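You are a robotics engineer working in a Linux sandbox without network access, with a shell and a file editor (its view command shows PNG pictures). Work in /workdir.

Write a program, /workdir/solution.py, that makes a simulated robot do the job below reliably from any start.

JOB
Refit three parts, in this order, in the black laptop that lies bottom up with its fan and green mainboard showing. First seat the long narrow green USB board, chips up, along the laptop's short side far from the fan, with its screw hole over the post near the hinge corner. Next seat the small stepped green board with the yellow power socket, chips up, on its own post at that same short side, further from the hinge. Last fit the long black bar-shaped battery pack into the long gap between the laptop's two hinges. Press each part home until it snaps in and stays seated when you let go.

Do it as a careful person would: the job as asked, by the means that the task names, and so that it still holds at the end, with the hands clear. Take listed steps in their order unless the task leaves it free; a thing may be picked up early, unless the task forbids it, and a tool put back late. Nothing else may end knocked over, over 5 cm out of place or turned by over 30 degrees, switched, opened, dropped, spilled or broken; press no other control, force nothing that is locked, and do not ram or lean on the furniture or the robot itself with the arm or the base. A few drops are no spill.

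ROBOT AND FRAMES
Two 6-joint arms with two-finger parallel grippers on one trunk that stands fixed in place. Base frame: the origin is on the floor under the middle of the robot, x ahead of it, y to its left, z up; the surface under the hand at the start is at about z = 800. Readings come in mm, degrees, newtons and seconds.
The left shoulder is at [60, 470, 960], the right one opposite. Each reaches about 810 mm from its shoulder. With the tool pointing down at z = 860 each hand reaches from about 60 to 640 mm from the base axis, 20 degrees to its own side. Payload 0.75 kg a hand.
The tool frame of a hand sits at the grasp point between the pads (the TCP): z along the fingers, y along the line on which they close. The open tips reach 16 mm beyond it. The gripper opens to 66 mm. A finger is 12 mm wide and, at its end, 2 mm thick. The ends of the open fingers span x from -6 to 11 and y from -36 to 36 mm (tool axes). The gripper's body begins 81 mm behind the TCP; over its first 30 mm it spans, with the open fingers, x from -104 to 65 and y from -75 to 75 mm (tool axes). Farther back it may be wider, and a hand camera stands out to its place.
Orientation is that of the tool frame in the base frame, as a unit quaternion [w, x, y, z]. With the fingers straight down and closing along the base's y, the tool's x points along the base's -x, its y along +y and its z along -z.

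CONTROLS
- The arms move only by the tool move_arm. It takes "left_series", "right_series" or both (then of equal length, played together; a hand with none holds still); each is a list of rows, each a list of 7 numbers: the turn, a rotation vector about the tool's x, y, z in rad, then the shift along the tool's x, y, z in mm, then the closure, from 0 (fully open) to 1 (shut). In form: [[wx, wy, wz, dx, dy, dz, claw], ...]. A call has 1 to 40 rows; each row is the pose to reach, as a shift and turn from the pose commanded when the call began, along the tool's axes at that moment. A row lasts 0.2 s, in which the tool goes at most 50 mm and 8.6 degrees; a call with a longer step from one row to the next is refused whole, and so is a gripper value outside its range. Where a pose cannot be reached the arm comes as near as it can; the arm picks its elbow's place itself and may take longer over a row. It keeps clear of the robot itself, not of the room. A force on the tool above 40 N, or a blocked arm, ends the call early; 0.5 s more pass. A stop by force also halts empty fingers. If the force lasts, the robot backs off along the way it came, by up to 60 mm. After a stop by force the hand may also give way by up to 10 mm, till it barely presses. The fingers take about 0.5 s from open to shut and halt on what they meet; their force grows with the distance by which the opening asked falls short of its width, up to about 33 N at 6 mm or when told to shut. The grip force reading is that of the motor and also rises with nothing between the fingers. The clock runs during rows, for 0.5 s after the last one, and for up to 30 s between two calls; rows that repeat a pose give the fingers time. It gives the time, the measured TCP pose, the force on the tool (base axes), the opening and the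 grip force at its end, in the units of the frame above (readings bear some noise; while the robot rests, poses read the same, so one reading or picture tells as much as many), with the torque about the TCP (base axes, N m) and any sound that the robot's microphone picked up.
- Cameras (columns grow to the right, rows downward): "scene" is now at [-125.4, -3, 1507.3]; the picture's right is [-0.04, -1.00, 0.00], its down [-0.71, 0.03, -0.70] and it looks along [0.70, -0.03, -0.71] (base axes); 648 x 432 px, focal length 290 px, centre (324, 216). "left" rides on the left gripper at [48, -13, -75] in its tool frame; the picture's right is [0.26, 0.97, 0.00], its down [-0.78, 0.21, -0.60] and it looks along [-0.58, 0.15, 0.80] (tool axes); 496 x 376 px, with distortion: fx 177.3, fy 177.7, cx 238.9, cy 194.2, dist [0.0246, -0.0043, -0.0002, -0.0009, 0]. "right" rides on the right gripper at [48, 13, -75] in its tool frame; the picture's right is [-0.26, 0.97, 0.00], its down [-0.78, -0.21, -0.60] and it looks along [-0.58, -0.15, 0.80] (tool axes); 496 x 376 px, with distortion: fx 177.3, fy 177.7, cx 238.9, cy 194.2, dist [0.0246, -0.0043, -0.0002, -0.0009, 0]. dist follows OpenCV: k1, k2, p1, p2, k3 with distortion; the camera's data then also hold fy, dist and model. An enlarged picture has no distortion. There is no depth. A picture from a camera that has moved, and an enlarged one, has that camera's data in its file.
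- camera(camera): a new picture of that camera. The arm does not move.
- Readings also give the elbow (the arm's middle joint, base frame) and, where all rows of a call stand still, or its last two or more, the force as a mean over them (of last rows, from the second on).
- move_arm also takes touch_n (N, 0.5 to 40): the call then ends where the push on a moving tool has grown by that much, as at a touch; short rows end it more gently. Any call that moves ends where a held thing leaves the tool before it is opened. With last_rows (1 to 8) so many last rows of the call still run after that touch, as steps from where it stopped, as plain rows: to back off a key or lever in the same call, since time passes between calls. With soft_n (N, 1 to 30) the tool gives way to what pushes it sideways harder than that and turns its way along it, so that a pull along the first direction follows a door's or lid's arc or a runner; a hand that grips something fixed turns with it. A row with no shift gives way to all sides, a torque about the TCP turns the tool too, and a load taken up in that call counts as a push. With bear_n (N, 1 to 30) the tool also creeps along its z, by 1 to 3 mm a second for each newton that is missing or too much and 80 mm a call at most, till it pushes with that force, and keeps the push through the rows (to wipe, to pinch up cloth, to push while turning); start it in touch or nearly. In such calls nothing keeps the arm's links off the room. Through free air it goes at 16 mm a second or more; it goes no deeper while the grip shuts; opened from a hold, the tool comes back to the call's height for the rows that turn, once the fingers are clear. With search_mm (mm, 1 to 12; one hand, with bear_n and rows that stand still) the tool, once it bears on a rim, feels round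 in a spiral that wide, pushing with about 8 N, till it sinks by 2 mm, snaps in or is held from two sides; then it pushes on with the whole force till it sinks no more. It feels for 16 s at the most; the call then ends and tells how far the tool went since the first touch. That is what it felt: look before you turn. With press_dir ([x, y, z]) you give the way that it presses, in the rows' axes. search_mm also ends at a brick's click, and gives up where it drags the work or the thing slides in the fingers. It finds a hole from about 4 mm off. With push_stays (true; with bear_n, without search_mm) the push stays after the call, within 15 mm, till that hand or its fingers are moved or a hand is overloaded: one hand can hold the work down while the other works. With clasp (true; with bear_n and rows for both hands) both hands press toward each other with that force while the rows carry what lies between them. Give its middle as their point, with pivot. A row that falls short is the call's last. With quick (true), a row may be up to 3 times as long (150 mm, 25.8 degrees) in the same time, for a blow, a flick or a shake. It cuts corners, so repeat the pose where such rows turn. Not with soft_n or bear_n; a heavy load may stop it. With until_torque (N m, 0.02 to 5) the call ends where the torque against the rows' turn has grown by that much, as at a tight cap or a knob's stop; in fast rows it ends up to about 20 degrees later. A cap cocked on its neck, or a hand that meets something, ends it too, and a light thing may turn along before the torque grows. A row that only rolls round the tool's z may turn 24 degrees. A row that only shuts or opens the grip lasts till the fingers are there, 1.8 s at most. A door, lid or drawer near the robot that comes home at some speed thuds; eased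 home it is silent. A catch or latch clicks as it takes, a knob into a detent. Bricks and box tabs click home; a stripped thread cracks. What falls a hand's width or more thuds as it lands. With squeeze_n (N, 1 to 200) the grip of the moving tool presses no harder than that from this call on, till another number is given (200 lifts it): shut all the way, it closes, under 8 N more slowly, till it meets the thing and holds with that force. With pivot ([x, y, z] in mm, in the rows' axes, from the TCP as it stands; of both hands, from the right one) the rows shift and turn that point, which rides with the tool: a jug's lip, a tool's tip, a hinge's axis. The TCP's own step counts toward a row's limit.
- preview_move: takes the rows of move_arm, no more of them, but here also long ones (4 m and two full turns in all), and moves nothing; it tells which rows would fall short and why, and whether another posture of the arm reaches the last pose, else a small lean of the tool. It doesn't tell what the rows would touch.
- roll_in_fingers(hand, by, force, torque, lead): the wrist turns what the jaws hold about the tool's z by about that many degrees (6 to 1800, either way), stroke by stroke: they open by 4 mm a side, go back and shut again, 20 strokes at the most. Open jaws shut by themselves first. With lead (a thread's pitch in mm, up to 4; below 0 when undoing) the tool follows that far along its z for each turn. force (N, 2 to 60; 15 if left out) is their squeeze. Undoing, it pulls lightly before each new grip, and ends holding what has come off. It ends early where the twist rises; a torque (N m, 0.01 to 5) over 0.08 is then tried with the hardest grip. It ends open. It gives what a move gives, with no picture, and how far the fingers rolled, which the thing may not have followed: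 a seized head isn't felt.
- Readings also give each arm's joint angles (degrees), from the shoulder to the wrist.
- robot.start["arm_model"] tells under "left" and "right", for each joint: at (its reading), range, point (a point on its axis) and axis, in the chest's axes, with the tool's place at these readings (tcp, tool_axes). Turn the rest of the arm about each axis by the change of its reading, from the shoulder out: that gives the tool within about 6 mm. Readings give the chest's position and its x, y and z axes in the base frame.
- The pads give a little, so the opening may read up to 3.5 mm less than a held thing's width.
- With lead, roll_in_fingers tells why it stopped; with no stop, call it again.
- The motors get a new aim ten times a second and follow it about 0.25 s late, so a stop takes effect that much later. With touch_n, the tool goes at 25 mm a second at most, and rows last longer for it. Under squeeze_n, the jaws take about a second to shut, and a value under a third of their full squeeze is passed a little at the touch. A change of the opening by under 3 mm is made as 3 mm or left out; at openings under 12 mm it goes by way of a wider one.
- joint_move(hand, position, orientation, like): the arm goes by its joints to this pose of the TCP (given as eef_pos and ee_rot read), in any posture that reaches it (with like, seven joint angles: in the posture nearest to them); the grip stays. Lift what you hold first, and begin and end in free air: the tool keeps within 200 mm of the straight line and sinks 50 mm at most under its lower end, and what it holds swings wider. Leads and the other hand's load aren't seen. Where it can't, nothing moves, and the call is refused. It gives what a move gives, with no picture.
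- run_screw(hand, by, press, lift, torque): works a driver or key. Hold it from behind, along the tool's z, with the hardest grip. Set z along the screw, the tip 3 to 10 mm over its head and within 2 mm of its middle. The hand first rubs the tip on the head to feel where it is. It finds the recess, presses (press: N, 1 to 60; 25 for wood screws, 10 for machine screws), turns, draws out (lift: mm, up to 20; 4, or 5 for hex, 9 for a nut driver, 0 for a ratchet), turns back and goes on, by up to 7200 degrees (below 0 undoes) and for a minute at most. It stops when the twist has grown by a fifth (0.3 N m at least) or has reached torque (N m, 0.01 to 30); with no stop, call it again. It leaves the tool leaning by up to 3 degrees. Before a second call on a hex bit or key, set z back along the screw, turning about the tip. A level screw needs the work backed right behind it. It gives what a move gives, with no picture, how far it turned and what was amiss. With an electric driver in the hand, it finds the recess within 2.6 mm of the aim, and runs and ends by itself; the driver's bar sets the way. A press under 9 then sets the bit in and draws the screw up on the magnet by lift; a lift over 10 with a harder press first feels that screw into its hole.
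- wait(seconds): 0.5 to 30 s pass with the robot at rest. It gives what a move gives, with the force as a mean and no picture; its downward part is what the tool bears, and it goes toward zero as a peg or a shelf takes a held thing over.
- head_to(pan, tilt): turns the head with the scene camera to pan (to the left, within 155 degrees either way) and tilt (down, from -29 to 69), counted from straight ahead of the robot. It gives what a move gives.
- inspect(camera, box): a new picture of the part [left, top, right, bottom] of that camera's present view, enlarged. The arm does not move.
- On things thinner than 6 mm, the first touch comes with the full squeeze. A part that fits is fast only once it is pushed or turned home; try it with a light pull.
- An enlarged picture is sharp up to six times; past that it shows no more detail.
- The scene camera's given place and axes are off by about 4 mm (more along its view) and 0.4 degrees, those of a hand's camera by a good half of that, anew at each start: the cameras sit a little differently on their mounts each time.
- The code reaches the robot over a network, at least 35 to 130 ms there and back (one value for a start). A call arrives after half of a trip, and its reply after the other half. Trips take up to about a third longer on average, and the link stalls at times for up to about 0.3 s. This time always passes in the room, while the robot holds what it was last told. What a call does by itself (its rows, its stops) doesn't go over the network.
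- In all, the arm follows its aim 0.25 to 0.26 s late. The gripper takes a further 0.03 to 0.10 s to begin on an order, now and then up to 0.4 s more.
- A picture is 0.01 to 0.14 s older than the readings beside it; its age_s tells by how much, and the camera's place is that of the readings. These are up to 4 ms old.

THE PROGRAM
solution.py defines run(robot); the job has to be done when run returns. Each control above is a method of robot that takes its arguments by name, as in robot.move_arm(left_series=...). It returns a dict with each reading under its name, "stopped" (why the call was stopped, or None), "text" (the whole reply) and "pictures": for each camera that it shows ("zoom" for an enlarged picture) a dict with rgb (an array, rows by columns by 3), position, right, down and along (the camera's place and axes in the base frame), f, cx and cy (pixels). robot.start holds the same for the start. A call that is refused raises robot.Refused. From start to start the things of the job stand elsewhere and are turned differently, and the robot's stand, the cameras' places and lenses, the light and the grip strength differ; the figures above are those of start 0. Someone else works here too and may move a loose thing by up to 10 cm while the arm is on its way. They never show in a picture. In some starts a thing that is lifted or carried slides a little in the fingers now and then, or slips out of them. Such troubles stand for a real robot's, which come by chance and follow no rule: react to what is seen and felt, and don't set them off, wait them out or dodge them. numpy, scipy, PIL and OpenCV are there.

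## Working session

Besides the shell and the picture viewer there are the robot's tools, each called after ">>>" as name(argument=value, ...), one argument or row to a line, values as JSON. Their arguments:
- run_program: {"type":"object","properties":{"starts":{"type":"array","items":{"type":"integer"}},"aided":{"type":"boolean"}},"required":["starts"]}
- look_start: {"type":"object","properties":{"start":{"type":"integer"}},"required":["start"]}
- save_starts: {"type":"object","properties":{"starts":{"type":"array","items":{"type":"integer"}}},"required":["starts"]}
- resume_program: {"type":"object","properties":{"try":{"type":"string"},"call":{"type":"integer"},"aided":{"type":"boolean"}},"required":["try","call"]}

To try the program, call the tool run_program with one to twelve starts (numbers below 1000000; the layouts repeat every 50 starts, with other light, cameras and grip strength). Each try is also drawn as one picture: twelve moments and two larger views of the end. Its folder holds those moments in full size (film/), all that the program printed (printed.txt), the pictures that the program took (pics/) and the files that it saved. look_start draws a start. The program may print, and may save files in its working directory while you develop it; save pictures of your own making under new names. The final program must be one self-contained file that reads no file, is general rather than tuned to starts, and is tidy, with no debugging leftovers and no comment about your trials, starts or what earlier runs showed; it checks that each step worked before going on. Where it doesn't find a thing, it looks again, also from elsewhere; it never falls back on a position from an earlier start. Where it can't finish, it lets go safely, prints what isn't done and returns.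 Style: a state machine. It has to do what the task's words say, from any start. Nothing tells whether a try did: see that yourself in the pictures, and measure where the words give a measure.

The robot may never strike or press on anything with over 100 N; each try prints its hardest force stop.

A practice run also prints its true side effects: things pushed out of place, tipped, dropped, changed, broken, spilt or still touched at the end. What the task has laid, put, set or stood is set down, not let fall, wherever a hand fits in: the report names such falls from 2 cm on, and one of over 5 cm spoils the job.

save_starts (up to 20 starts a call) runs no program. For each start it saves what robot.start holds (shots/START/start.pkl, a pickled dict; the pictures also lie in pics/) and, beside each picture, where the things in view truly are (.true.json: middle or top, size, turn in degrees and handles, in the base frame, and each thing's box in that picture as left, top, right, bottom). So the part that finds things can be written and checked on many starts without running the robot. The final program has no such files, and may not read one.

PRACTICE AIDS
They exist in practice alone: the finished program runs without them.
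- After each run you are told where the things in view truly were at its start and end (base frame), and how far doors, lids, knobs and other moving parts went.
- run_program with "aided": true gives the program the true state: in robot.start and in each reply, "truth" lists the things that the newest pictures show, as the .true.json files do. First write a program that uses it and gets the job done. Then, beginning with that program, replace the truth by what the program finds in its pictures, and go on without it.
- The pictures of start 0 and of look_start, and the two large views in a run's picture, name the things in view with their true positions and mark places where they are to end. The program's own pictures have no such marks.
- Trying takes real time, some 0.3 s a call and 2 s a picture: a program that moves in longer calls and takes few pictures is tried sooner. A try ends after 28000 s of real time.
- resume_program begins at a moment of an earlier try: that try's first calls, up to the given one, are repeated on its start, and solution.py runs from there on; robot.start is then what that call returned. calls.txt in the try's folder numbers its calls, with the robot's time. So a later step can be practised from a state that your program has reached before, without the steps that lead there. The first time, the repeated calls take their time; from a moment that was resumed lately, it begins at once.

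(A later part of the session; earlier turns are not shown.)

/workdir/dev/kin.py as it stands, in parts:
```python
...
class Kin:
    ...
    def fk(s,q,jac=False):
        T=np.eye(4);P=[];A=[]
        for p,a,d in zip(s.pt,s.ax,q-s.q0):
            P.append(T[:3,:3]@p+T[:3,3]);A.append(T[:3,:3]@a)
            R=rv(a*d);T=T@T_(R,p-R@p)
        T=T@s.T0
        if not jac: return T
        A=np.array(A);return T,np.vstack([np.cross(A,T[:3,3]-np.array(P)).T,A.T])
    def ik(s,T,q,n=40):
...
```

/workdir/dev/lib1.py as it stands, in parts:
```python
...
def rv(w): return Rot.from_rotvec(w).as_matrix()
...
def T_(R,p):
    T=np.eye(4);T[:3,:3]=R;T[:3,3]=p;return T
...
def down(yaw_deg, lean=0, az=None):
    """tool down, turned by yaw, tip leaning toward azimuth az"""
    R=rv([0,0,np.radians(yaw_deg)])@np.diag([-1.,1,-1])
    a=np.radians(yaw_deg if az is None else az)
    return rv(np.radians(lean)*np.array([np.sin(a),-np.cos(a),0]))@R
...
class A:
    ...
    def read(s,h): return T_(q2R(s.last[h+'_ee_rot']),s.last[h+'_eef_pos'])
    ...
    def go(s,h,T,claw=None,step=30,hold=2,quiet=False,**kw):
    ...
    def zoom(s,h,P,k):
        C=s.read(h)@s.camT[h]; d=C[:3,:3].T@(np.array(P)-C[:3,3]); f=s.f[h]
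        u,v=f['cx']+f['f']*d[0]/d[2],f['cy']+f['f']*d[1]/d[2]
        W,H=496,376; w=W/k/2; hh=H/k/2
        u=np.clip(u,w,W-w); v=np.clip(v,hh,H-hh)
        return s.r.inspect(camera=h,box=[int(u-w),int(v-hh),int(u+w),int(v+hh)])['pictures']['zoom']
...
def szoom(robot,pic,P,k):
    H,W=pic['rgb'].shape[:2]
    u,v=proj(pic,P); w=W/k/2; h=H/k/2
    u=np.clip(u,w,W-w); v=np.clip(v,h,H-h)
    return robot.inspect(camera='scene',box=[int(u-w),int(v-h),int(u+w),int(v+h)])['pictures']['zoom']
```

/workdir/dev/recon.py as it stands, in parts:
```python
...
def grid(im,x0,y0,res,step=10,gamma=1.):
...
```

```bash
cd /workdir; ls runs/004_start5 runs/004_start5/pics | head -80; ls runs/005_start5/pics; cat dev/lib1.py | sed -n 28,62p; cat dev/fitmodel.py; cat dev/recon.py; cat dev/mont.py
```

```text
runs/004_start5:
calls.txt
film
film.png
log.pkl
pics
printed.txt
solution.py

runs/004_start5/pics:
000_left.json
000_left.png
000_right.json
000_right.png
000_scene.json
000_scene.png
004_scene.json
004_scene.png
005_zoom.json
005_zoom.png
006_zoom.json
006_zoom.png
007_zoom.json
007_zoom.png
008_zoom.json
008_zoom.png
009_zoom.json
009_zoom.png
011_zoom.json
011_zoom.png
014_zoom.json
014_zoom.png
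016_zoom.json
016_zoom.png
018_zoom.json
018_zoom.png
021_zoom.json
021_zoom.png
023_zoom.json
023_zoom.png
025_zoom.json
025_zoom.png
028_zoom.json
028_zoom.png
030_zoom.json
030_zoom.png
033_zoom.json
033_zoom.png
035_zoom.json
035_zoom.png
037_zoom.json
037_zoom.png
040_zoom.json
040_zoom.png
042_zoom.json
042_zoom.png
045_zoom.json
045_zoom.png
047_zoom.json
047_zoom.png
049_zoom.json
049_zoom.png
052_zoom.json
052_zoom.png
054_zoom.json
054_zoom.png
056_zoom.json
056_zoom.png
059_zoom.json
059_zoom.png
061_zoom.json
061_zoom.png
063_zoom.json
063_zoom.png
066_zoom.json
066_zoom.png
068_zoom.json
068_zoom.png
070_zoom.json
070_zoom.png
000_left.json
000_left.png
000_right.json
000_right.png
000_scene.json
000_scene.png
005_zoom.json
005_zoom.png
006_zoom.json
006_zoom.png
008_zoom.json
008_zoom.png
009_zoom.json
009_zoom.png
012_zoom.json
012_zoom.png
013_zoom.json
013_zoom.png
015_zoom.json
015_zoom.png
016_zoom.json
016_zoom.png
018_zoom.json
018_zoom.png
019_zoom.json
019_zoom.png
023_zoom.json
023_zoom.png
024_zoom.json
024_zoom.png
026_zoom.json
026_zoom.png
027_zoom.json
027_zoom.png
030_zoom.json
030_zoom.png
031_zoom.json
031_zoom.png
033_zoom.json
033_zoom.png
034_zoom.json
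034_zoom.png
036_zoom.json
036_zoom.png
037_zoom.json
037_zoom.png
043_zoom.json
043_zoom.png
045_zoom.json
045_zoom.png
047_zoom.json
047_zoom.png
050_zoom.json
050_zoom.png
052_zoom.json
052_zoom.png
054_zoom.json
054_zoom.png
057_zoom.json
057_zoom.png
059_zoom.json
059_zoom.png
062_zoom.json
062_zoom.png
064_zoom.json
064_zoom.png
066_zoom.json
066_zoom.png
069_zoom.json
069_zoom.png
071_zoom.json
071_zoom.png
074_zoom.json
074_zoom.png
076_zoom.json
076_zoom.png
082_zoom.json
082_zoom.png
085_zoom.json
085_zoom.png
087_zoom.json
087_zoom.png
089_zoom.json
089_zoom.png
091_zoom.json
091_zoom.png
093_zoom.json
093_zoom.png
096_zoom.json
096_zoom.png
098_zoom.json
098_zoom.png
100_zoom.json
100_zoom.png
102_zoom.json
102_zoom.png
104_zoom.json
104_zoom.png
107_zoom.json
107_zoom.png
109_zoom.json
109_zoom.png
111_zoom.json
111_zoom.png
113_zoom.json
113_zoom.png
115_zoom.json
115_zoom.png
118_zoom.json
118_zoom.png
120_zoom.json
120_zoom.png
122_zoom.json
122_zoom.png
124_zoom.json
124_zoom.png
126_zoom.json
126_zoom.png
128_zoom.json
128_zoom.png
131_zoom.json
131_zoom.png
133_zoom.json
133_zoom.png
135_zoom.json
135_zoom.png
137_zoom.json
137_zoom.png
139_zoom.json
139_zoom.png
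141_zoom.json
141_zoom.png
144_zoom.json
144_zoom.png
146_zoom.json
146_zoom.png
148_zoom.json
148_zoom.png
150_zoom.json
150_zoom.png
152_zoom.json
152_zoom.png
154_zoom.json
154_zoom.png
157_zoom.json
157_zoom.png
159_zoom.json
159_zoom.png
161_zoom.json
161_zoom.png
163_zoom.json
163_zoom.png
165_zoom.json
165_zoom.png
167_zoom.json
167_zoom.png
169_zoom.json
169_zoom.png
172_zoom.json
172_zoom.png
174_zoom.json
174_zoom.png
176_zoom.json
176_zoom.png
178_zoom.json
178_zoom.png
180_zoom.json
180_zoom.png
182_zoom.json
182_zoom.png
185_zoom.json
185_zoom.png
187_zoom.json
187_zoom.png
189_zoom.json
189_zoom.png
191_zoom.json
191_zoom.png
193_zoom.json
193_zoom.png
195_zoom.json
195_zoom.png
197_zoom.json
197_zoom.png
200_zoom.json
200_zoom.png
202_zoom.json
202_zoom.png
204_zoom.json
204_zoom.png
206_zoom.json
206_zoom.png
208_zoom.json
208_zoom.png
210_zoom.json
210_zoom.png
213_zoom.json
213_zoom.png
215_zoom.json
215_zoom.png
217_zoom.json
217_zoom.png
            if np.abs(e).max()<1e-3:break
            d=np.linalg.solve(J.T@J+np.eye(6)*(1+.5*e@e*0.1),J.T@e)
            q=np.clip(q+d,s.rng[:,0],s.rng[:,1])
        return q,np.linalg.norm(e)
import time,pickle,json
def down(yaw_deg, lean=0, az=None):
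    """tool down, turned by yaw, tip leaning toward azimuth az"""
    R=rv([0,0,np.radians(yaw_deg)])@np.diag([-1.,1,-1])
    a=np.radians(yaw_deg if az is None else az)
    return rv(np.radians(lean)*np.array([np.sin(a),-np.cos(a),0]))@R
CAM={'left':np.array([48,-13,-75.]),'right':np.array([48,13,-75.])}
class A:
    def __init__(s,robot,model=None):
        s.r=robot; s.last=robot.start
        s.kin={h:Kin(model or robot.start,h) for h in('left','right')}
        s.cmd={h:s.read(h) for h in('left','right')}
        s.claw={'left':0.,'right':0.}
        s.camT={}
        for h in s.kin:
            p=(model or robot.start)['pictures'][h]
            m=(model or robot.start)
            s.camT[h]=np.linalg.inv(T_(q2R(m[h+'_ee_rot']),m[h+'_eef_pos']))@T_(np.array([p['right'],p['down'],p['along']]).T,p['position'])
        s.f={h:(model or robot.start)['pictures'][h] for h in s.kin}
    def q(s,h): return np.radians(s.last[h+'_joint angles'])[J6]
    def read(s,h): return T_(q2R(s.last[h+'_ee_rot']),s.last[h+'_eef_pos'])
    def ok(s,h,T):
        q,e=s.kin[h].ik(T,s.q(h)); return e<.5 and q[2]>np.radians(22)
    def go(s,h,T,claw=None,step=30,hold=2,quiet=False,**kw):
        T0=s.cmd[h]
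        if claw is not None: s.claw[h]=claw
        D=np.linalg.inv(T0)@T; d=D[:3,3]; w=vr(D[:3,:3])
        n=int(max(1,np.ceil(np.linalg.norm(d)/step),np.ceil(np.degrees(np.linalg.norm(w))/7)))
        rows=[list(w*k/n)+list(d*k/n)+[s.claw[h]] for k in range(1,n+1)]
        rows+=[rows[-1]]*hold
        s.last=s.r.move_arm(**{h+'_series':[[float(x) for x in r] for r in rows]},**kw)
import sys; sys.path.insert(0,'/workdir/dev')
from vis import *
def fitmodel(shapes,spacing,obs,iters=(4,3,2.5,2,2),camsig=(.3,.15),verbose=True,faint=.1,lock=()):
    """obs: list of [Picture, place]; joint fit of shape numbers and places"""
    shapes=[list(s) for s in shapes]; orig=[np.array(s[2:],float) for s in shapes]; P0=[o[1].copy() for o in obs]
    off=np.cumsum([0]+[len(o) for o in orig]); n=off[-1]; N=n+6*len(obs)
    for reach in iters:
        m=Model(shapes,spacing); D=np.zeros((len(m.points),3,max(len(o) for o in orig)))
        for k,s in enumerate(shapes):
            idx=m.owner==k; D[idx,2,0]=1
            for a in range(len(s)-3):
                v=np.array(s[3:],float);v[a]+=1e-3
                D[idx,:2,a+1]=(trace(s[0],v,spacing,m.counts[k])[0]-m.points[idx,:2])/1e-3
        H=np.zeros((N,N));g=np.zeros(N);stat=np.zeros((len(shapes),3))
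        for i,(pic,M) in enumerate(obs):
            sl=slice(n+6*i,n+6*i+6); cs=camsig[i] if isinstance(camsig,list) else camsig
            st=1/np.r_[[cs[0]]*3,[np.radians(cs[1])]*3]**2*3
            piv=pose(m.centre);b=inv(M@piv)@P0[i]@piv;H[sl,sl]+=np.diag(st);g[sl]+=st*np.r_[b[:3,3],rotvec(b)]
            f=edges(pic,m,M,reach)
            if f is None: continue
            seen,t,ac,s=f;p=apply(M,m.points[seen]);miss=((t-pic.pixels(p))*ac).sum(1)
            pull=(np.c_[ac,-(ac*p[:,:2]).sum(1)/p[:,2]]*pic.f/p[:,2:])@M[:3,:3]
            tr=s**2/(s**2+faint**2);w=tr/(1+(miss/(reach/2.5))**2)**2
            J=np.zeros((len(seen),n+6));J[:,n:]=np.c_[pull,np.cross(m.points[seen]-m.centre,pull)]
            dj=np.einsum('ni,nia->na',pull,D[seen])
            for r,k in enumerate(m.owner[seen]): J[r,off[k]:off[k+1]]=dj[r,:len(orig[k])]
            ix=np.r_[np.arange(n),np.arange(sl.start,sl.stop)]
            H[np.ix_(ix,ix)]+=J.T*w@J;g[ix]+=J.T@(w*miss)
            np.add.at(stat,m.owner[seen],np.c_[np.ones(len(seen)),tr*(abs(miss)<1),w*miss**2])
        cur=np.concatenate([s[2:] for s in shapes]);k0=np.full(n,4.);k0[off[:-1]]=1.5
        for k in lock:k0[off[k]:off[k+1]]=1e5
        H[:n,:n]+=np.diag(k0);g[:n]+=k0*(np.concatenate(orig)-cur)
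        d=np.linalg.solve(H,g)
        for k,s in enumerate(shapes): s[2:]=list(cur[off[k]:off[k+1]]+d[off[k]:off[k+1]])
        for i,o in enumerate(obs):
            x=d[n+6*i:n+6*i+6];o[1]=o[1]@piv@pose(x[:3],rot(x[3:]))@inv(piv)
    if verbose:
        for s,t,o in zip(shapes,stat,orig): print(s[:2],[round(float(x),2) for x in s[2:]],'n',int(t[0]),'ok %.2f rms %.2f'%(t[1]/max(t[0],1),np.sqrt(t[2]/max(t[1],1))))
    return [tuple(s[:2])+tuple(round(float(x),2) for x in s[2:]) for s in shapes]
if __name__=='__main__':
    import recon,shapes0,pickle
    pics=[Picture(e['pic']) for e in recon.log];out={}
    for nm,F,sp,cs in [('LAPTOP',recon.TLAP,1.2,(.2,.1)),('USB',recon.TUSB,1.,(.3,.2)),('JACK',recon.TJACK,.7,(.6,.4))]:
        obs=[[p,inv(C)@F] for p,C in zip(pics,recon.CS)]
        m=Model(getattr(shapes0,nm),sp);obs=[o for o in obs if o[0].shows(o[0].pixels(apply(o[1],m.points))).mean()>(.1 if nm=='LAPTOP' else .5)]
        print(nm,len(obs));out[nm]=fitmodel(getattr(shapes0,nm),sp,obs,camsig=cs)
        print(np.round([refine(p,Model(out[nm],sp),M,M,[5,5,5,5,5,5]).share for p,M in obs],2))
    pickle.dump(out,open('dev/shapes1.pkl','wb'))
import pickle,sys,cv2,numpy as np
sys.path.insert(0,'/workdir/dev')
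from sfm import *
from PIL import Image,ImageDraw
log=pickle.load(open('/workdir/runs/004_start5/log.pkl','rb'))
B=pickle.load(open('/workdir/dev/ba.pkl','rb'))
Rz=rv([0,0,np.radians(-11)])
n=Rz@np.array([-np.radians(.17),np.radians(.66),1]);n/=np.linalg.norm(n)
Rl=rv(np.cross(n,[0,0,1])); c=np.array([461,73,810.]); G=T_(Rl,c-Rl@c)
CS=[G@C for C in B['C']]; X=B['X']@Rl.T+G[:3,3]
TL=T_(Rz,[461,73,800])
def views(F,x0,y0,res,z,w,h,minres=0,scene=False,cover=.05):
    out=[]
    for i,(e,C) in enumerate(zip(log,CS)):
        if e['h']=='scene' and not scene: continue
        m=ortho(e['pic'],C,F,x0,y0,res*8,z,w//8,h//8,np.zeros(e['pic']['rgb'].shape[:2],np.uint8))[1]
        if m.mean()>cover: out.append(i)
    return out
def median_ortho(F,x0,y0,res,z,w,h,ids=None):
    ids=ids or views(F,x0,y0,res,z,w,h); S=[]
    for i in ids:
        o,m,_=ortho(log[i]['pic'],CS[i],F,x0,y0,res,z,w,h); o=o.astype(np.float16); o[m==0]=np.nan; S.append(o)
    import warnings; warnings.simplefilter('ignore')
    return np.nan_to_num(np.nanmedian(np.array(S),0)).astype(np.uint8)
def grid(im,x0,y0,res,step=10,gamma=1.):
    im=(255*(im/255.)**gamma).astype(np.uint8)
    I=Image.fromarray(im);d=ImageDraw.Draw(I);h,w=im.shape[:2]
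    xs=np.arange(np.ceil((x0-h*res)/step)*step,x0,step);ys=np.arange(np.ceil((y0-w*res)/step)*step,y0,step)
    for x in xs: d.text((2,(x0-x)/res-5),f'{x:.0f}',fill=(0,255,255))
    for y in ys: d.text(((y0-y)/res-8,2),f'{y:.0f}',fill=(0,255,255))
    for x in xs:
        for y in ys:
            u,v=round((y0-y)/res),round((x0-x)/res); d.line([u-2,v,u+2,v],fill=(255,0,255)); d.line([u,v-2,u,v+2],fill=(255,0,255))
    return np.array(I)
def sweep(F,x0,y0,res,zs,w,h,ids=None,win=5):
    ids=ids or views(F,x0,y0,res,zs[len(zs)//2],w,h)
    Ls={i:np.log(cv2.cvtColor(log[i]['pic']['rgb'],cv2.COLOR_RGB2GRAY).astype(np.float32)+12) for i in ids}
    best=np.full((h,w),-9.);Z=np.zeros((h,w));col=np.zeros((h,w,3));
    for z in zs:
        sx=np.zeros((h,w),np.float32);sy=sx.copy();ss=sx.copy();n=sx.copy();cs=np.zeros((h,w,3),np.float32)
        for i in ids:
            o,m,_=ortho(log[i]['pic'],CS[i],F,x0,y0,res,z,w,h,Ls[i]);m=cv2.erode(m,np.ones((5,5),np.uint8))
            gx=cv2.Sobel(o,cv2.CV_32F,1,0)/8/res;gy=cv2.Sobel(o,cv2.CV_32F,0,1)/8/res
            k=m/np.sqrt(cv2.blur(gx*gx+gy*gy,(win,win))+.15**2);gx*=k;gy*=k
            sx+=gx;sy+=gy;ss+=gx*gx+gy*gy;n+=m
            cs+=ortho(log[i]['pic'],CS[i],F,x0,y0,res,z,w,h)[0]*m[...,None]
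        sc=cv2.GaussianBlur((sx*sx+sy*sy-ss)/np.maximum(n*(n-1),6),(0,0),win/3)
        b=sc>best;best[b]=sc[b];Z[b]=z;col[b]=(cs/np.maximum(n,1)[...,None])[b]
    return Z,best,col.astype(np.uint8)
if __name__=='__main__':
    x0,y0,res,w,h=125,-100,.2,400,1250
    zs=np.arange(4,24,.25)
    Z,S,col=sweep(TL,x0,y0,res,zs,w,h)
    pickle.dump((Z,S,col),open('dev/sw_right.pkl','wb'))
    cm=cv2.applyColorMap(((Z-4)/20*255).astype(np.uint8),cv2.COLORMAP_TURBO)[...,::-1]*(S>.04)[...,None]
    bar=cv2.applyColorMap(np.clip(((x0-np.arange(h)*res)/10+10-4)/20*255,0,255).astype(np.uint8)[:,None].repeat(30,1),cv2.COLORMAP_TURBO)[...,::-1]
    Image.fromarray(np.hstack([grid(col,x0,y0,res,gamma=.7),grid(median_ortho(TL,x0,y0,res,7.3,w,h),x0,y0,res,gamma=.7),grid(cm.astype(np.uint8),x0,y0,res),bar])).save('pics/m.png')
TLAP=TL@T_(rv([0,0,np.radians(.39)]),[1.3,-3.1,-1.9])
TUSB=T_(np.eye(3),[387.8,-143.5,798.1])
TJACK=T_(np.eye(3),[546.8,-134.8,798.1])
TBAT=T_(rv([0,0,np.radians(.0)]),[275.7,146,798.1])
def best_ortho(F,x0,y0,res,z,w,h,cover=.6):
    return median_ortho(F,x0,y0,res,z,w,h,views(F,x0,y0,res,z,w,h,cover=cover))
import sys
from PIL import Image, ImageDraw
def mont(files,out,cols=2,scale=1.0):
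    ims=[Image.open(f).convert('RGB') if isinstance(f,str) else Image.fromarray(f) for f in files]
    ims=[i.resize((int(i.width*scale),int(i.height*scale)),Image.LANCZOS) for i in ims]
    w=max(i.width for i in ims);h=max(i.height for i in ims)
    W=Image.new('RGB',(w*cols,h*((len(ims)+cols-1)//cols)))
    for k,i in enumerate(ims):
        W.paste(i,((k%cols)*w,(k//cols)*h))
        if isinstance(files[k],str): ImageDraw.Draw(W).text(((k%cols)*w+3,(k//cols)*h+3),'/'.join(files[k].split('/')[-3:]),fill=(255,0,255))
    W.save(out)
if __name__=='__main__':
    mont(sys.argv[3:],'/workdir/pics/m.png',int(sys.argv[1]),float(sys.argv[2]))
```

View /workdir/runs/005_start5/film.png

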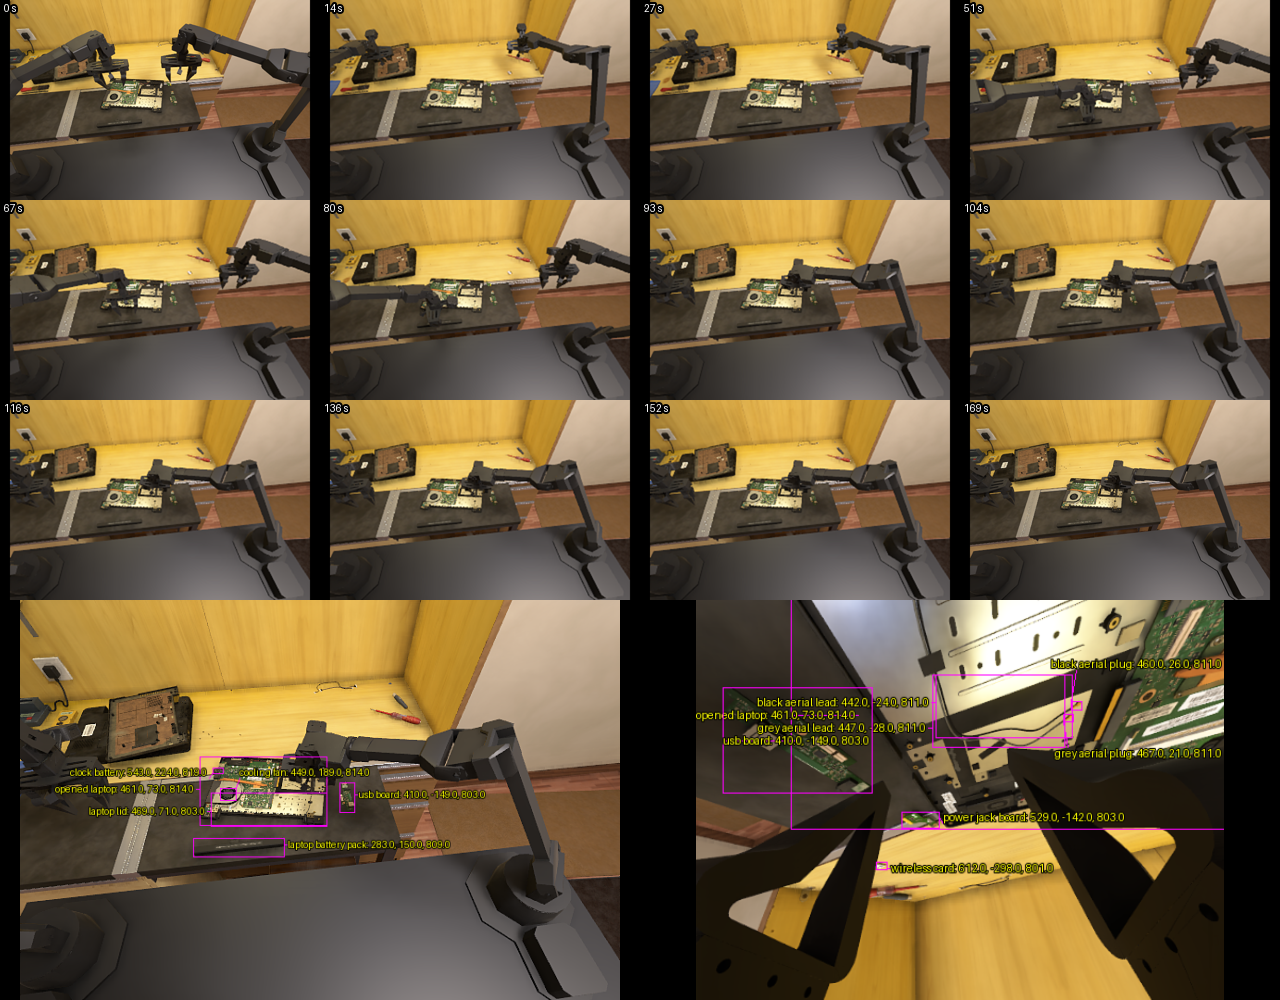

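```bash
cd /workdir; sed -n '/^def run/,$p' runs/005_start5/solution.py; python3 -c "
import pickle
log=pickle.load(open('runs/005_start5/log.pkl','rb'))
print(type(log),len(log))
e=log[-5]; print({k:(v if k!='pic' else '..') for k,v in e.items()})
"; head -c 1500 runs/005_start5/calls.txt; python3 -c "
import pickle
s=pickle.load(open('/workdir/shots/5/start.pkl','rb')); print(s.keys()); print(s['text']); print(s['arm_model'])"
```

```text
def run(robot):
    a=A(robot); log=[]
    T={t['name']:t for t in robot.start['truth']}
    L=T['opened laptop']; TL=T_(rv([0,0,np.radians(L['yaw']+90)]),[L['centre'][0],L['centre'][1],800])
    b=np.array(T['laptop battery pack']['centre'])
    def rec(h,tag,pic,X=None):
        log.append(dict(h=h,tag=tag,pic=pic,read=a.read(h),cmd=a.cmd[h].copy(),q=a.q(h),F=a.last[h+'_wrist_force'],M=a.last[h+'_moment'],w=a.last[h+'_grip_width'],claw=a.claw[h]))
    a.go('left',T_(down(0,35),[640,420,960]))
    a.go('right',T_(down(0,35),[660,-330,930]))
    for h in ('left','right'):
        for c in (0,.3,.5,.7,1):
            a.go(h,a.cmd[h],claw=c,hold=5)
            rec(h,'fin',robot.inspect(camera=h,box=[0,0,496,376])['pictures']['zoom'])
            rec(h,'finz',robot.inspect(camera=h,box=[148,100,348,252])['pictures']['zoom'])
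        a.go(h,a.cmd[h],claw=0,hold=3)
    a.go('right',T_(down(0),[300,-380,1000]))
    for yaw,lean,dy,z,k in [(-90,0,0,920,1.6),(-90,0,40,870,1.6),(-90,0,-10,870,1.6),(-90,0,-70,870,1.6),(-90,25,-60,870,1.6),(-90,-20,60,870,1.6),(-45,0,0,880,1.6),(-135,0,0,880,1.6),(0,-20,-50,870,1.6),(0,-20,0,870,1.6),(0,-20,60,870,1.6),(0,15,60,880,1.6),(0,15,-60,880,1.6),(-90,0,0,850,1.6),(-90,0,0,828,1.6)]:
        X=T_(down(yaw,lean),[b[0]-8+(20 if yaw==0 else 0),b[1]+dy,z])
        if not a.ok('left',X): print('skip');continue
        a.go('left',X,step=15); rec('left','bat',a.zoom('left',(X@[22,-3,30,1])[:3],k))
    a.go('left',T_(down(-90),[b[0],b[1],950]));a.go('left',T_(down(0),[300,420,1000]))
    X=TL@T_(down(0,20),[-10,-140,75]); a.go('right',X)
    P=(TL@[-10,-125,10,1])[:3]
    for ax in range(3):
        for sgn,n in((1,6),(-1,10),(1,4)):
            for i in range(n):
                X=X.copy();X[ax,3]+=sgn*1.5; a.go('right',X,hold=1,quiet=True); rec('right','step',a.zoom('right',P,2))
    for i in range(3):
        a.last=robot.wait(seconds=3); rec('right','wait',a.zoom('right',P,2))
    print(robot.preview_move(right_series=[[0,0,0,-300,0,0,0]])['text'])
    pickle.dump(log,open('log.pkl','wb'))
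<class 'list'> 98
{'h': 'right', 'tag': 'step', 'pic': '..', 'read': array([[-9.22730461e-01,  1.92520411e-01,  3.33922726e-01,
         4.24600000e+02],
       [ 1.80128145e-01,  9.81289520e-01, -6.80053596e-02,
        -6.24000000e+01],
       [-3.40767292e-01, -2.60173536e-03, -9.40144076e-01,
         8.69900000e+02],
       [ 0.00000000e+00,  0.00000000e+00,  0.00000000e+00,
         1.00000000e+00]]), 'cmd': array([[-9.22427821e-01,  1.90808995e-01,  3.35736270e-01,
         4.24470469e+02],
       [ 1.79301805e-01,  9.81627183e-01, -6.52605199e-02,
        -6.25197157e+01],
       [-3.42020143e-01,  0.00000000e+00, -9.39692621e-01,
         8.73500000e+02],
       [ 0.00000000e+00,  0.00000000e+00,  0.00000000e+00,
         1.00000000e+00]]), 'q': array([ 0.9546951 ,  0.67195176,  1.23918377, -0.35430184,  1.11352006,
        1.28805299]), 'F': [-5.3, -8.1, -2.4], 'M': [0.3, -0.21, 0.14], 'w': 66.0, 'claw': 0}
1 4.0 s move_arm
2 7.8 s move_arm
3 9.6 s move_arm
4 9.7 s inspect
5 9.8 s inspect
6 11.8 s move_arm
7 11.9 s inspect
8 12.1 s inspect
9 14.1 s move_arm
10 14.2 s inspect
11 14.3 s inspect
12 16.3 s move_arm
13 16.4 s inspect
14 16.5 s inspect
15 18.5 s move_arm
16 18.6 s inspect
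17 18.7 s inspect
18 20.6 s move_arm
19 22.4 s move_arm
20 22.5 s inspect
21 22.6 s inspect
22 24.6 s move_arm
23 24.7 s inspect
24 24.8 s inspect
25 26.8 s move_arm
26 26.9 s inspect
27 27.1 s inspect
28 29.1 s move_arm
29 29.2 s inspect
30 29.3 s inspect
31 31.3 s move_arm
32 31.4 s inspect
33 31.5 s inspect
34 33.7 s move_arm
35 37.4 s move_arm
36 44.6 s move_arm
37 44.7 s inspect
38 46.7 s move_arm
39 46.8 s inspect
40 48.6 s move_arm
41 48.7 s inspect
42 50.5 s move_arm
43 50.6 s inspect
44 52.5 s move_arm
45 52.6 s inspect
46 55.4 s move_arm
47 55.5 s inspect
48 58.1 s move_arm
49 58.2 s inspect
50 61.8 s move_arm
51 61.9 s inspect
52 67.0 s move_arm
53 67.1 s inspect
54 68.9 s move_arm
55 69.0 s inspect
56 71.0 s move_arm
57 71.1 s inspect
58 73.1 s move_arm
59 73.2 s inspect
60 75.9 s move_arm
61 76.0 s inspect
62 79.6 s move_arm
63 79.7 s inspect
64 81.1 s move_arm
65 81.2 s inspect
66 83.2 s move_arm
67 86.8 s move_arm
68 90.5 s move_arm
69 91.5 s move_arm
70 91.6 s inspect
71 92.6 s move_arm
72 92.7 s inspect
73 93.7 s move_arm
74 93.8 s inspect
75 94.8 s move_arm
76 94.9 s inspect
77 96.0 s move_arm
78 96.1 s inspect
79 97.1 s move_arm
80 97.2 s inspect
81 98.2 s move_arm
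82 98.3 s inspecdict_keys(['stopped', 'text', 't', 'left_eef_pos', 'left_ee_rot', 'left_wrist_force', 'left_moment', 'left_grip_width', 'left_grip_force', 'left_joint angles', 'left_elbow', 'right_eef_pos', 'right_ee_rot', 'right_wrist_force', 'right_moment', 'right_grip_width', 'right_grip_force', 'right_joint angles', 'right_elbow', 'chest position', 'chest axes', 'head pan, tilt', 'pictures', 'arm_model'])
t: 0.0
left_eef_pos: [331.5, 125.5, 1036.7]
left_ee_rot: [-0.004, 0.001, 1.0, 0.005]
left_wrist_force: [0.5, 0.5, 0.3]
left_moment: [0.02, 0.02, 0.01]
left_grip_width: 66.0
left_grip_force: 0.1
left_joint angles: [51.7, 16.3, 0.0, 72.7, 0.1, 91.8, 51.6]
left_elbow: [148.1, 358.9, 1230.9]
right_eef_pos: [322.3, -147.4, 1049.0]
right_ee_rot: [-0.003, -0.001, 1.0, -0.003]
right_wrist_force: [0.5, 0.4, -0.3]
right_moment: [0.01, 0.03, -0.01]
right_grip_width: 66.0
right_grip_force: 0.1
right_joint angles: [50.9, 11.3, 0.0, 77.5, 0.1, 91.6, 50.7]
right_elbow: [134.1, -379.1, 1242.0]
chest position: [0.1, -0.1, 960.1]
chest axes: [[1.0, 0.0, 0.0], [0.0, 1.0, 0.0], [0.0, 0.0, 1.0]]
head pan, tilt: [-6.5, 52.1]
{'left': {'at': [51.74, 16.33, 0.0, 72.69, 0.05, 91.78, 51.62], 'range': [[-175.0, 175.0], [-104.0, 70.0], [0.0, 0.0], [2.0, 178.0], [-175.0, 175.0], [-105.0, 126.0], [-175.0, 175.0]], 'point': [[60.0, 470.0, -48.1], [60.0, 470.0, 0.0], [60.0, 470.0, 0.0], [147.6, 358.9, 271.2], [271.4, 201.9, 274.6], [333.3, 123.4, 276.3], [332.4, 124.5, 171.6]], 'axis': [[0.0, 0.0, -1.0], [0.7852, 0.6192, 0.0], [0.0, 0.0, 0.0], [0.7852, 0.6192, 0.0], [-0.6191, 0.7851, -0.0171], [0.7852, 0.6192, -0.0009], [0.0094, -0.0104, 0.9999]], 'slides': [False, False, False, False, False, False, False], 'tcp': [331.5, 125.5, 76.6], 'tool_axes': [[-1.0, 0.0013, 0.0086], [0.0014, 0.9999, 0.0104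], [-0.0086, 0.0104, -0.9999]]}, 'right': {'at': [50.87, 11.35, 0.0, 77.49, 0.07, 91.64, 50.73], 'range': [[-175.0, 175.0], [-104.0, 70.0], [0.0, 0.0], [2.0, 178.0], [-175.0, 175.0], [-105.0, 126.0], [-175.0, 175.0]], 'point': [[60.0, -470.0, -48.0], [60.0, -470.0, 0.0], [60.0, -470.0, 0.0], [134.1, -378.9, 282.4], [260.3, -223.8, 286.5], [323.4, -146.3, 288.5], [322.7, -146.9, 183.8]], 'axis': [[0.0, 0.0, 1.0], [-0.7757, 0.6311, 0.0], [0.0, 0.0, 0.0], [-0.7757, 0.6311, 0.0], [0.6309, 0.7756, 0.0203], [-0.7757, 0.6311, 0.0012], [-0.0062, -0.0058, -1.0]], 'slides': [False, False, False, False, False, False, False], 'tcp': [322.2, -147.4, 88.8], 'tool_axes': [[-1.0, -0.0017, 0.0054], [-0.0017, 1.0, -0.0058], [-0.0054, -0.0058, -1.0]]}}
```

```bash
cd /workdir; cat > dev/t11.py <<'E'
import pickle,sys,numpy as np
sys.path.insert(0,'dev')
from kin import *
import matplotlib; matplotlib.use('Agg'); import matplotlib.pyplot as plt
st=pickle.load(open('shots/5/start.pkl','rb'))
fig,ax=plt.subplots(2,6,figsize=(18,8))
for run in ('005_start5','004_start5'):
  log=pickle.load(open(f'runs/{run}/log.pkl','rb'))
  for r,h in enumerate(('left','right')):
    k=Kin(st,h);D=[];Tq=[]
    for e in log:
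        if e['h']!=h or 'F' not in e: continue
        q,_=k.ik(e['read'],e['q']);qc,err=k.ik(e['cmd'],q)
        _,J=k.fk(q,True);J[:3]/=1000
        D.append(np.degrees(qc-q));Tq.append(J.T@np.r_[e['F'],e['M']])
    if not D: continue
    D=np.array(D);Tq=np.array(Tq)
    for j in range(6):
        ax[r,j].plot(D[:,j],Tq[:,j],'.');ax[r,j].grid(True);print(run,h,j,np.polyfit(D[:,j],Tq[:,j],1).round(3))
plt.tight_layout();plt.savefig('pics/m.png',dpi=75)
E
python3 dev/t11.py
```

```text
Traceback (most recent call last):
  File "/workdir/dev/t11.py", line 4, in <module>
    import matplotlib; matplotlib.use('Agg'); import matplotlib.pyplot as plt
    ^^^^^^^^^^^^^^^^^
ModuleNotFoundError: No module named 'matplotlib'
```

```bash
cd /workdir; cat > dev/plot.py <<'E'
import numpy as np
from PIL import Image,ImageDraw
COL=[(200,0,0),(0,130,0),(0,0,220),(200,120,0),(150,0,160),(0,150,150),(90,90,90)]
def plot(panels,cols,out='/workdir/pics/m.png',w=400,h=280):
    """panels: list of (title,[(x,y,style),...])"""
    rows=(len(panels)+cols-1)//cols;I=Image.new('RGB',(w*cols,h*rows),'white');d=ImageDraw.Draw(I)
    for k,(t,S) in enumerate(panels):
        ox,oy=(k%cols)*w+40,(k//cols)*h+15;W,H=w-50,h-35
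        X=np.concatenate([np.ravel(s[0]) for s in S]).astype(float);Y=np.concatenate([np.ravel(s[1]) for s in S]).astype(float)
        x0,x1,y0,y1=np.nanmin(X),np.nanmax(X)+1e-9,np.nanmin(Y),np.nanmax(Y)+1e-9
        f=lambda x,y:(ox+(x-x0)/(x1-x0)*W,oy+H-(y-y0)/(y1-y0)*H)
        def ticks(a,b):
            s=10**np.floor(np.log10((b-a)/3));s*= 5 if (b-a)/s>20 else 2 if (b-a)/s>9 else 1
            return np.arange(np.ceil(a/s)*s,b,s)
        for x in ticks(x0,x1): d.line([f(x,y0),f(x,y1)],fill=(225,225,225));d.text((f(x,y0)[0]-8,oy+H+3),f'{x:.4g}' if abs(x)>1e-9 else '0',fill='black')
        for y in ticks(y0,y1): d.line([f(x0,y),f(x1,y)],fill=(225,225,225));d.text((ox-38,f(x0,y)[1]-5),f'{y:.4g}' if abs(y)>1e-9 else '0',fill='black')
        d.text((ox,oy-13),t,fill='black')
        for i,s in enumerate(S):
            P=[f(x,y) for x,y in zip(s[0],s[1]) if np.isfinite(y)]
            if len(s)>2 and '-' in s[2] and len(P)>1: d.line(P,fill=COL[i%7])
            for x,y in P: d.ellipse([x-1.5,y-1.5,x+1.5,y+1.5],fill=COL[i%7])
    I.save(out)
E
cat > dev/t11.py <<'E'
import pickle,sys,numpy as np
sys.path.insert(0,'dev')
from kin import *
from plot import plot
st=pickle.load(open('shots/5/start.pkl','rb'))
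P=[(f'joint {j}',[]) for j in range(6)]
for run in ('005_start5','004_start5'):
  log=pickle.load(open(f'runs/{run}/log.pkl','rb'))
  for r,h in enumerate(('left','right')):
    k=Kin(st,h);D=[];Tq=[]
    for e in log:
        if e['h']!=h or 'F' not in e: continue
        q,_=k.ik(e['read'],e['q']);qc,err=k.ik(e['cmd'],q)
        _,J=k.fk(q,True);J[:3]/=1000
        D.append(np.degrees(qc-q));Tq.append(J.T@np.r_[e['F'],e['M']])
    if not D: continue
    D=np.array(D);Tq=np.array(Tq)
    for j in range(6):
        P[j][1].append((D[:,j],Tq[:,j]));print(run,h,j,np.polyfit(D[:,j],Tq[:,j],1).round(3))
plot(P,3)
E
python3 dev/t11.py
```

```text
005_start5 left 0 [ 0.5   -0.121]
005_start5 left 1 [0.266 0.043]
005_start5 left 2 [-7.457 -0.435]
005_start5 left 3 [-0.016  0.04 ]
005_start5 left 4 [5.662 0.024]
005_start5 left 5 [-0.038 -0.   ]
005_start5 right 0 [-3.681 -0.183]
005_start5 right 1 [-0.294  0.318]
005_start5 right 2 [-6.592  1.261]
005_start5 right 3 [0.096 0.066]
005_start5 right 4 [5.233 0.765]
005_start5 right 5 [-0.05  -0.008]
004_start5 left 0 [-1.83  -0.123]
004_start5 left 1 [1.1   1.548]
004_start5 left 2 [-5.141  2.289]
004_start5 left 3 [-0.102 -0.005]
004_start5 left 4 [0.365 2.038]
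004_start5 left 5 [-0.033  0.001]
004_start5 right 0 [-0.872 -0.061]
004_start5 right 1 [0.405 1.407]
004_start5 right 2 [-4.344  1.974]
004_start5 right 3 [0.075 0.007]
004_start5 right 4 [3.346 1.785]
004_start5 right 5 [-0.004 -0.001]
```

View /workdir/pics/m.png

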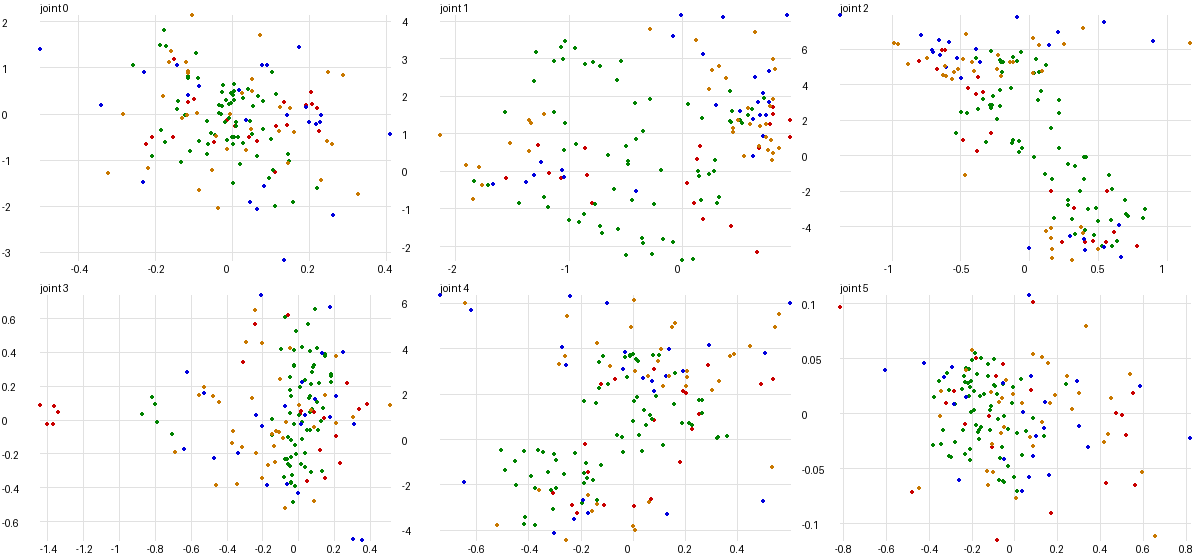

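```bash
cd /workdir; cat > dev/t12.py <<'E'
import pickle,sys,json,glob,numpy as np
sys.path.insert(0,'dev')
from lib1 import *
def truth(s):
    T={}
    for f in glob.glob(f'shots/{s}/pics/*.true.json'):
        d=json.load(open(f)); d=d if isinstance(d,list) else d.get('things',d)
        for t in d: T[t['name']]=t
    return T
if __name__=='__main__':
  for s in range(20):
    st=pickle.load(open(f'shots/{s}/start.pkl','rb'));T=truth(s);k=Kin(st,'right')
    L=T['opened laptop'];TL=T_(rv([0,0,np.radians(L['yaw']+90)]),[*L['centre'][:2],800])
    out=[]
    for nm,p in (('usb',[-87,-160,14]),('jack',[11,-160,12])):
        for lean in (30,35,40,45,50):
            R=down(180,lean,0);X=TL@T_(R,np.array(p)-16*R[:,2]+[0,0,15])
            q,e=k.ik(X,np.radians([45,40,70,-30,50,-100]),200)
            out.append('%3d'%np.degrees(q[2]) if e<1 else '  -')
        out.append('|')
    print(s,L['centre'][:2],L['yaw']+90,' '.join(out),np.degrees(q).round(), round(np.hypot(*(X[:2,3]-[60,-470]))))
E
python3 dev/t12.py
```

```text
0 [495.0, 77.0] -1.0  92  94  97  99 100 |  74  78  81  84  86 | [ 55.  41.  87. -69.  43. -75.] 579
1 [470.0, 110.0] 3.0  89  92  94  96  98 |  69  74  77  80  83 | [ 57.  42.  83. -67.  42. -78.] 592
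2 [523.0, 130.0] -3.0  71  74  77  79  81 |  48  54  58  62  65 | [ 56.  51.  65. -59.  50. -86.] 632
3 [534.0, 197.0] -3.0  40  45  49  52  54 |   -   -   -   -   - | [  59.   70.   24.  -48.   65. -104.] 688
4 [599.0, 88.0] 12.0  69  75  79  83  87 |   -  29  41  49  55 | [  41.   56.   56.  -47.   31. -117.] 698
5 [461.0, 73.0] -11.0  91  92  93  94  94 |  82  84  86  88  89 | [ 62.  39.  90. -64.  55. -66.] 534
6 [518.0, 128.0] 12.0  78  82  86  89  92 |  44  52  58  63  68 | [ 50.  50.  68. -59.  33. -99.] 659
7 [513.0, 98.0] -3.0  83  85  87  89  91 |  63  68  71  74  77 | [ 55.  45.  77. -64.  46. -80.] 603
8 [574.0, 79.0] 10.0  78  83  87  90  93 |  41  50  57  63  67 | [  43.   50.   68.  -58.   30. -104.] 667
9 [569.0, 102.0] -10.0  66  69  71  73  75 |  44  49  54  57  60 | [ 53.  54.  61. -57.  55. -86.] 634
10 [520.0, 130.0] 15.0  77  82  86  89  92 |  39  48  55  61  66 | [  49.   51.   66.  -57.   31. -104.] 670
11 [606.0, 41.0] 20.0  75  80  85  90  93 |   -  35  46  54  60 | [  34.   54.   61.  -34.   19. -138.] 699
12 [578.0, 112.0] 8.0  69  74  78  81  84 |   -  34  44  51  56 | [  46.   56.   57.  -53.   37. -107.] 685
13 [511.0, 154.0] 0.0  68  71  74  76  78 |  40  47  52  57  60 | [ 57.  54.  60. -57.  50. -90.] 646
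14 [591.0, 79.0] 20.0  71  76  81  86  90 |   -  25  40  49  56 | [  38.   56.   56.  -37.   24. -134.] 707
15 [491.0, 102.0] -1.0  86  89  91  93  94 |  68  72  75  78  81 | [ 57.  44.  81. -66.  45. -78.] 593
16 [539.0, 162.0] 2.0  60  64  68  71  73 |   -  27  38  44  49 | [ 55.  59.  50. -53.  50. -99.] 676
17 [491.0, 111.0] -8.0  79  81  82  84  85 |  65  68  71  73  75 | [ 60.  46.  76. -61.  54. -76.] 587
18 [548.0, 153.0] -6.0  55  59  61  64  66 |   -  30  37  43  47 | [ 56.  60.  47. -53.  58. -93.] 660
19 [480.0, 135.0] 11.0  83  87  90  93  95 |  56  62  67  71  75 | [ 54.  47.  75. -64.  36. -90.] 634
```

```bash
cd /workdir; cat dev/lib1.py > solution.py; cat >> solution.py <<'E'
def run(robot):
    a=A(robot); log=[]; h='right'; k=a.kin[h]
    T={t['name']:t for t in robot.start['truth']}
    L=T['opened laptop']; TL=T_(rv([0,0,np.radians(L['yaw']+90)]),[L['centre'][0],L['centre'][1],800])
    def rec(tag,pic=None):
        log.append(dict(h=h,tag=tag,pic=pic,t=a.last['t'],read=a.read(h),cmd=a.cmd[h].copy(),q=a.q(h),F=a.last[h+'_wrist_force'],M=a.last[h+'_moment'],w=a.last[h+'_grip_width'],claw=a.claw[h]))
    a.go('left',T_(down(0),[300,420,1000]))
    a.go(h,T_(down(0),[400,-200,1000]))
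    X=T_(down(180,40,0),[520,-100,950])
    r=robot.joint_move(hand=h,position=list(X[:3,3]),orientation=list(Rot.from_matrix(X[:3,:3]).as_quat()[[3,0,1,2]]),like=[55,40,0,85,-65,45,-80]); print(r['text']); a.last=r; a.cmd[h]=X
    sc=robot.camera(camera='scene')['pictures']['scene']
    szoom(robot,sc,[450,-100,1020],3)
    a.go('left',T_(down(-90,45),[400,200,980]))
    a.zoom('left',[450,-100,1000],2)
    a.go('left',T_(down(0),[300,420,1000]))
    X=T_(down(180,40,0),[560,-60,870]); a.go(h,X)
    rec('pic',robot.inspect(camera=h,box=[0,0,496,376])['pictures']['zoom'])
    q0,_=k.ik(X,a.q(h)); q=q0.copy()
    st=np.radians([.05,.14,.08,.07,.07,.07])
    for sg,n in ((1,22),(-1,32),(1,32)):
        for i in range(n):
            q=q+sg*st*np.array([1,1,-1,1,1,1]); a.go(h,k.fk(q),hold=1,quiet=True); rec('step')
    for i in range(4):
        a.last=robot.wait(seconds=2); rec('wait')
    for i in range(2):
        t0=a.last['t']
        r=robot.joint_move(hand=h,position=list(X[:3,3]),orientation=list(Rot.from_matrix(X[:3,:3]).as_quat()[[3,0,1,2]])); a.last=r; a.cmd[h]=X; rec('jm'); print(r['t']-t0,a.read(h)[:3,3]-X[:3,3])
    pickle.dump(log,open('log.pkl','wb'))
E
```

```text
(no output)
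```

>>> run_program(
  starts=[5],
  aided=true,
)

```text
start 5: the program ran to its end; ended at 118 s after 102 calls; force stops 0; side effects: none; picture: runs/006_start5/film.png
truly, at the start (base frame, mm): opened laptop middle [461.0, 73.0, 814.0], turned -101.0 degrees; laptop battery pack middle [283.0, 150.0, 809.0], turned -90.0 degrees; usb board middle [410.0, -149.0, 803.0], turned -90.0 degrees; cooling fan middle [449.0, 189.0, 814.0], turned to -0.0 degrees (shut 0.0, open 360.0); laptop lid middle [469.0, 71.0, 803.0], turned to -0.0 degrees (shut 0.0, open 135.0); power jack board middle [529.0, -142.0, 803.0], turned -90.0 degrees; clock battery middle [543.0, 224.0, 819.0], turned -101.0 degrees; wireless card middle [612.0, -298.0, 801.0], turned -78.0 degrees
truly, at the end (base frame, mm): opened laptop middle [461.0, 73.0, 814.0], turned -101.0 degrees; power jack board middle [529.0, -142.0, 803.0], turned -90.0 degrees; grey aerial lead middle [447.0, -28.0, 811.0]; black aerial lead middle [442.0, -24.0, 811.0]; grey aerial plug middle [467.0, 21.0, 811.0], turned -69.0 degrees; black aerial plug middle [460.0, 26.0, 811.0], turned -76.0 degrees; laptop lid middle [469.0, 71.0, 803.0], turned to -0.0 degrees (shut 0.0, open 135.0); usb board middle [410.0, -149.0, 803.0], turned -90.0 degrees; clock battery plug middle [559.0, 181.0, 816.0], turned -101.0 degrees; cooling fan middle [449.0, 189.0, 814.0], turned to -0.0 degrees (shut 0.0, open 360.0); clock battery middle [543.0, 224.0, 819.0], turned -101.0 degrees; small screw middle [724.0, 166.0, 802.0], turned 40.0 degrees; laptop battery pack middle [283.0, 150.0, 809.0], turned -90.0 degrees; red tester screwdriver middle [751.0, -388.0, 811.0], turned -123.0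 degrees; right top drawer middle [701.0, -392.0, 629.0], slid to 0.0 (shut 0.0, open 340.0); dust brush middle [585.0, 675.0, 808.0], turned -86.0 degrees
truly, parts that move: cooling fan turns from 0 (shut) to 360 (open) degrees: -0 at the start, -0 to -0 on the way, -0 at the end; laptop lid turns from 0 (shut) to 135 (open) degrees: -0 at the start, -0 to -0 on the way, -0 at the end; left top drawer slides from 0 (shut) to 360 (open) mm: 0 at the start, 0 to 0 on the way, 0 at the end; right top drawer slides from 0 (shut) to 340 (open) mm: 0 at the start, 0 to 0 on the way, 0 at the end
left cmd [ 300.  420. 1000.] err [ 0.7 -1.8 -0.6] rot [-0.6  0.7 -0.1] F [13.0, -3.7, 4.2] w 66.0 None 
right cmd [ 400. -200. 1000.] err [0.3 0.1 8.5] rot [ 0.7 -0.5 -0.1] F [0.0, 1.6, 6.9] w 66.0 None 
t: 7.5
left_eef_pos: [300.0, 418.4, 998.6]
left_ee_rot: [-0.007, 0.001, 1.0, -0.005]
left_wrist_force: [9.4, -3.2, 1.7]
left_moment: [0.11, 0.13, 0.01]
left_grip_width: 66.0
left_grip_force: 0.0
left_joint angles: [11.5, -19.8, 0.0, 122.1, 0.7, 78.4, 11.3]
left_elbow: [15.9, 478.8, 1262.0]
right_eef_pos: [517.6, -103.7, 941.6]
right_ee_rot: [0.008, 0.942, -0.002, 0.335]
right_wrist_force: [-11.6, -13.5, 0.7]
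right_moment: [-0.17, 0.27, -0.3]
right_grip_width: 66.0
right_grip_force: 0.1
right_joint angles: [48.1, 31.9, 0.0, 74.9, -37.7, 52.0, -113.4]
right_elbow: [199.9, -314.0, 1182.9]
chest position: [0.1, -0.1, 960.1]
chest axes: [[1.0, 0.0, 0.0], [0.0, 1.0, 0.0], [0.0, 0.0, 1.0]]
head pan, tilt: [-6.5, 52.1]
left cmd [400. 200. 980.] err [-2.8  2.8  3.1] rot [-0.1 -0.1  0.2] F [-13.3, 5.7, -2.4] w 66.0 None 
left cmd [ 300.  420. 1000.] err [-1.6 -1.1 -4.7] rot [-0.8  1.  -0.2] F [0.6, -0.9, -9.2] w 66.0 None 
right cmd [560. -60. 870.] err [ -4.2  -2.3 -10.2] rot [-0.9  0.8 -0.2] F [-15.2, -16.7, 3.4] w 66.0 None 
0.7999999999999972 [ -6.1  -3.2 -35.9]
0.9000000000000057 [ -5.7  -3.3 -35.1]
```

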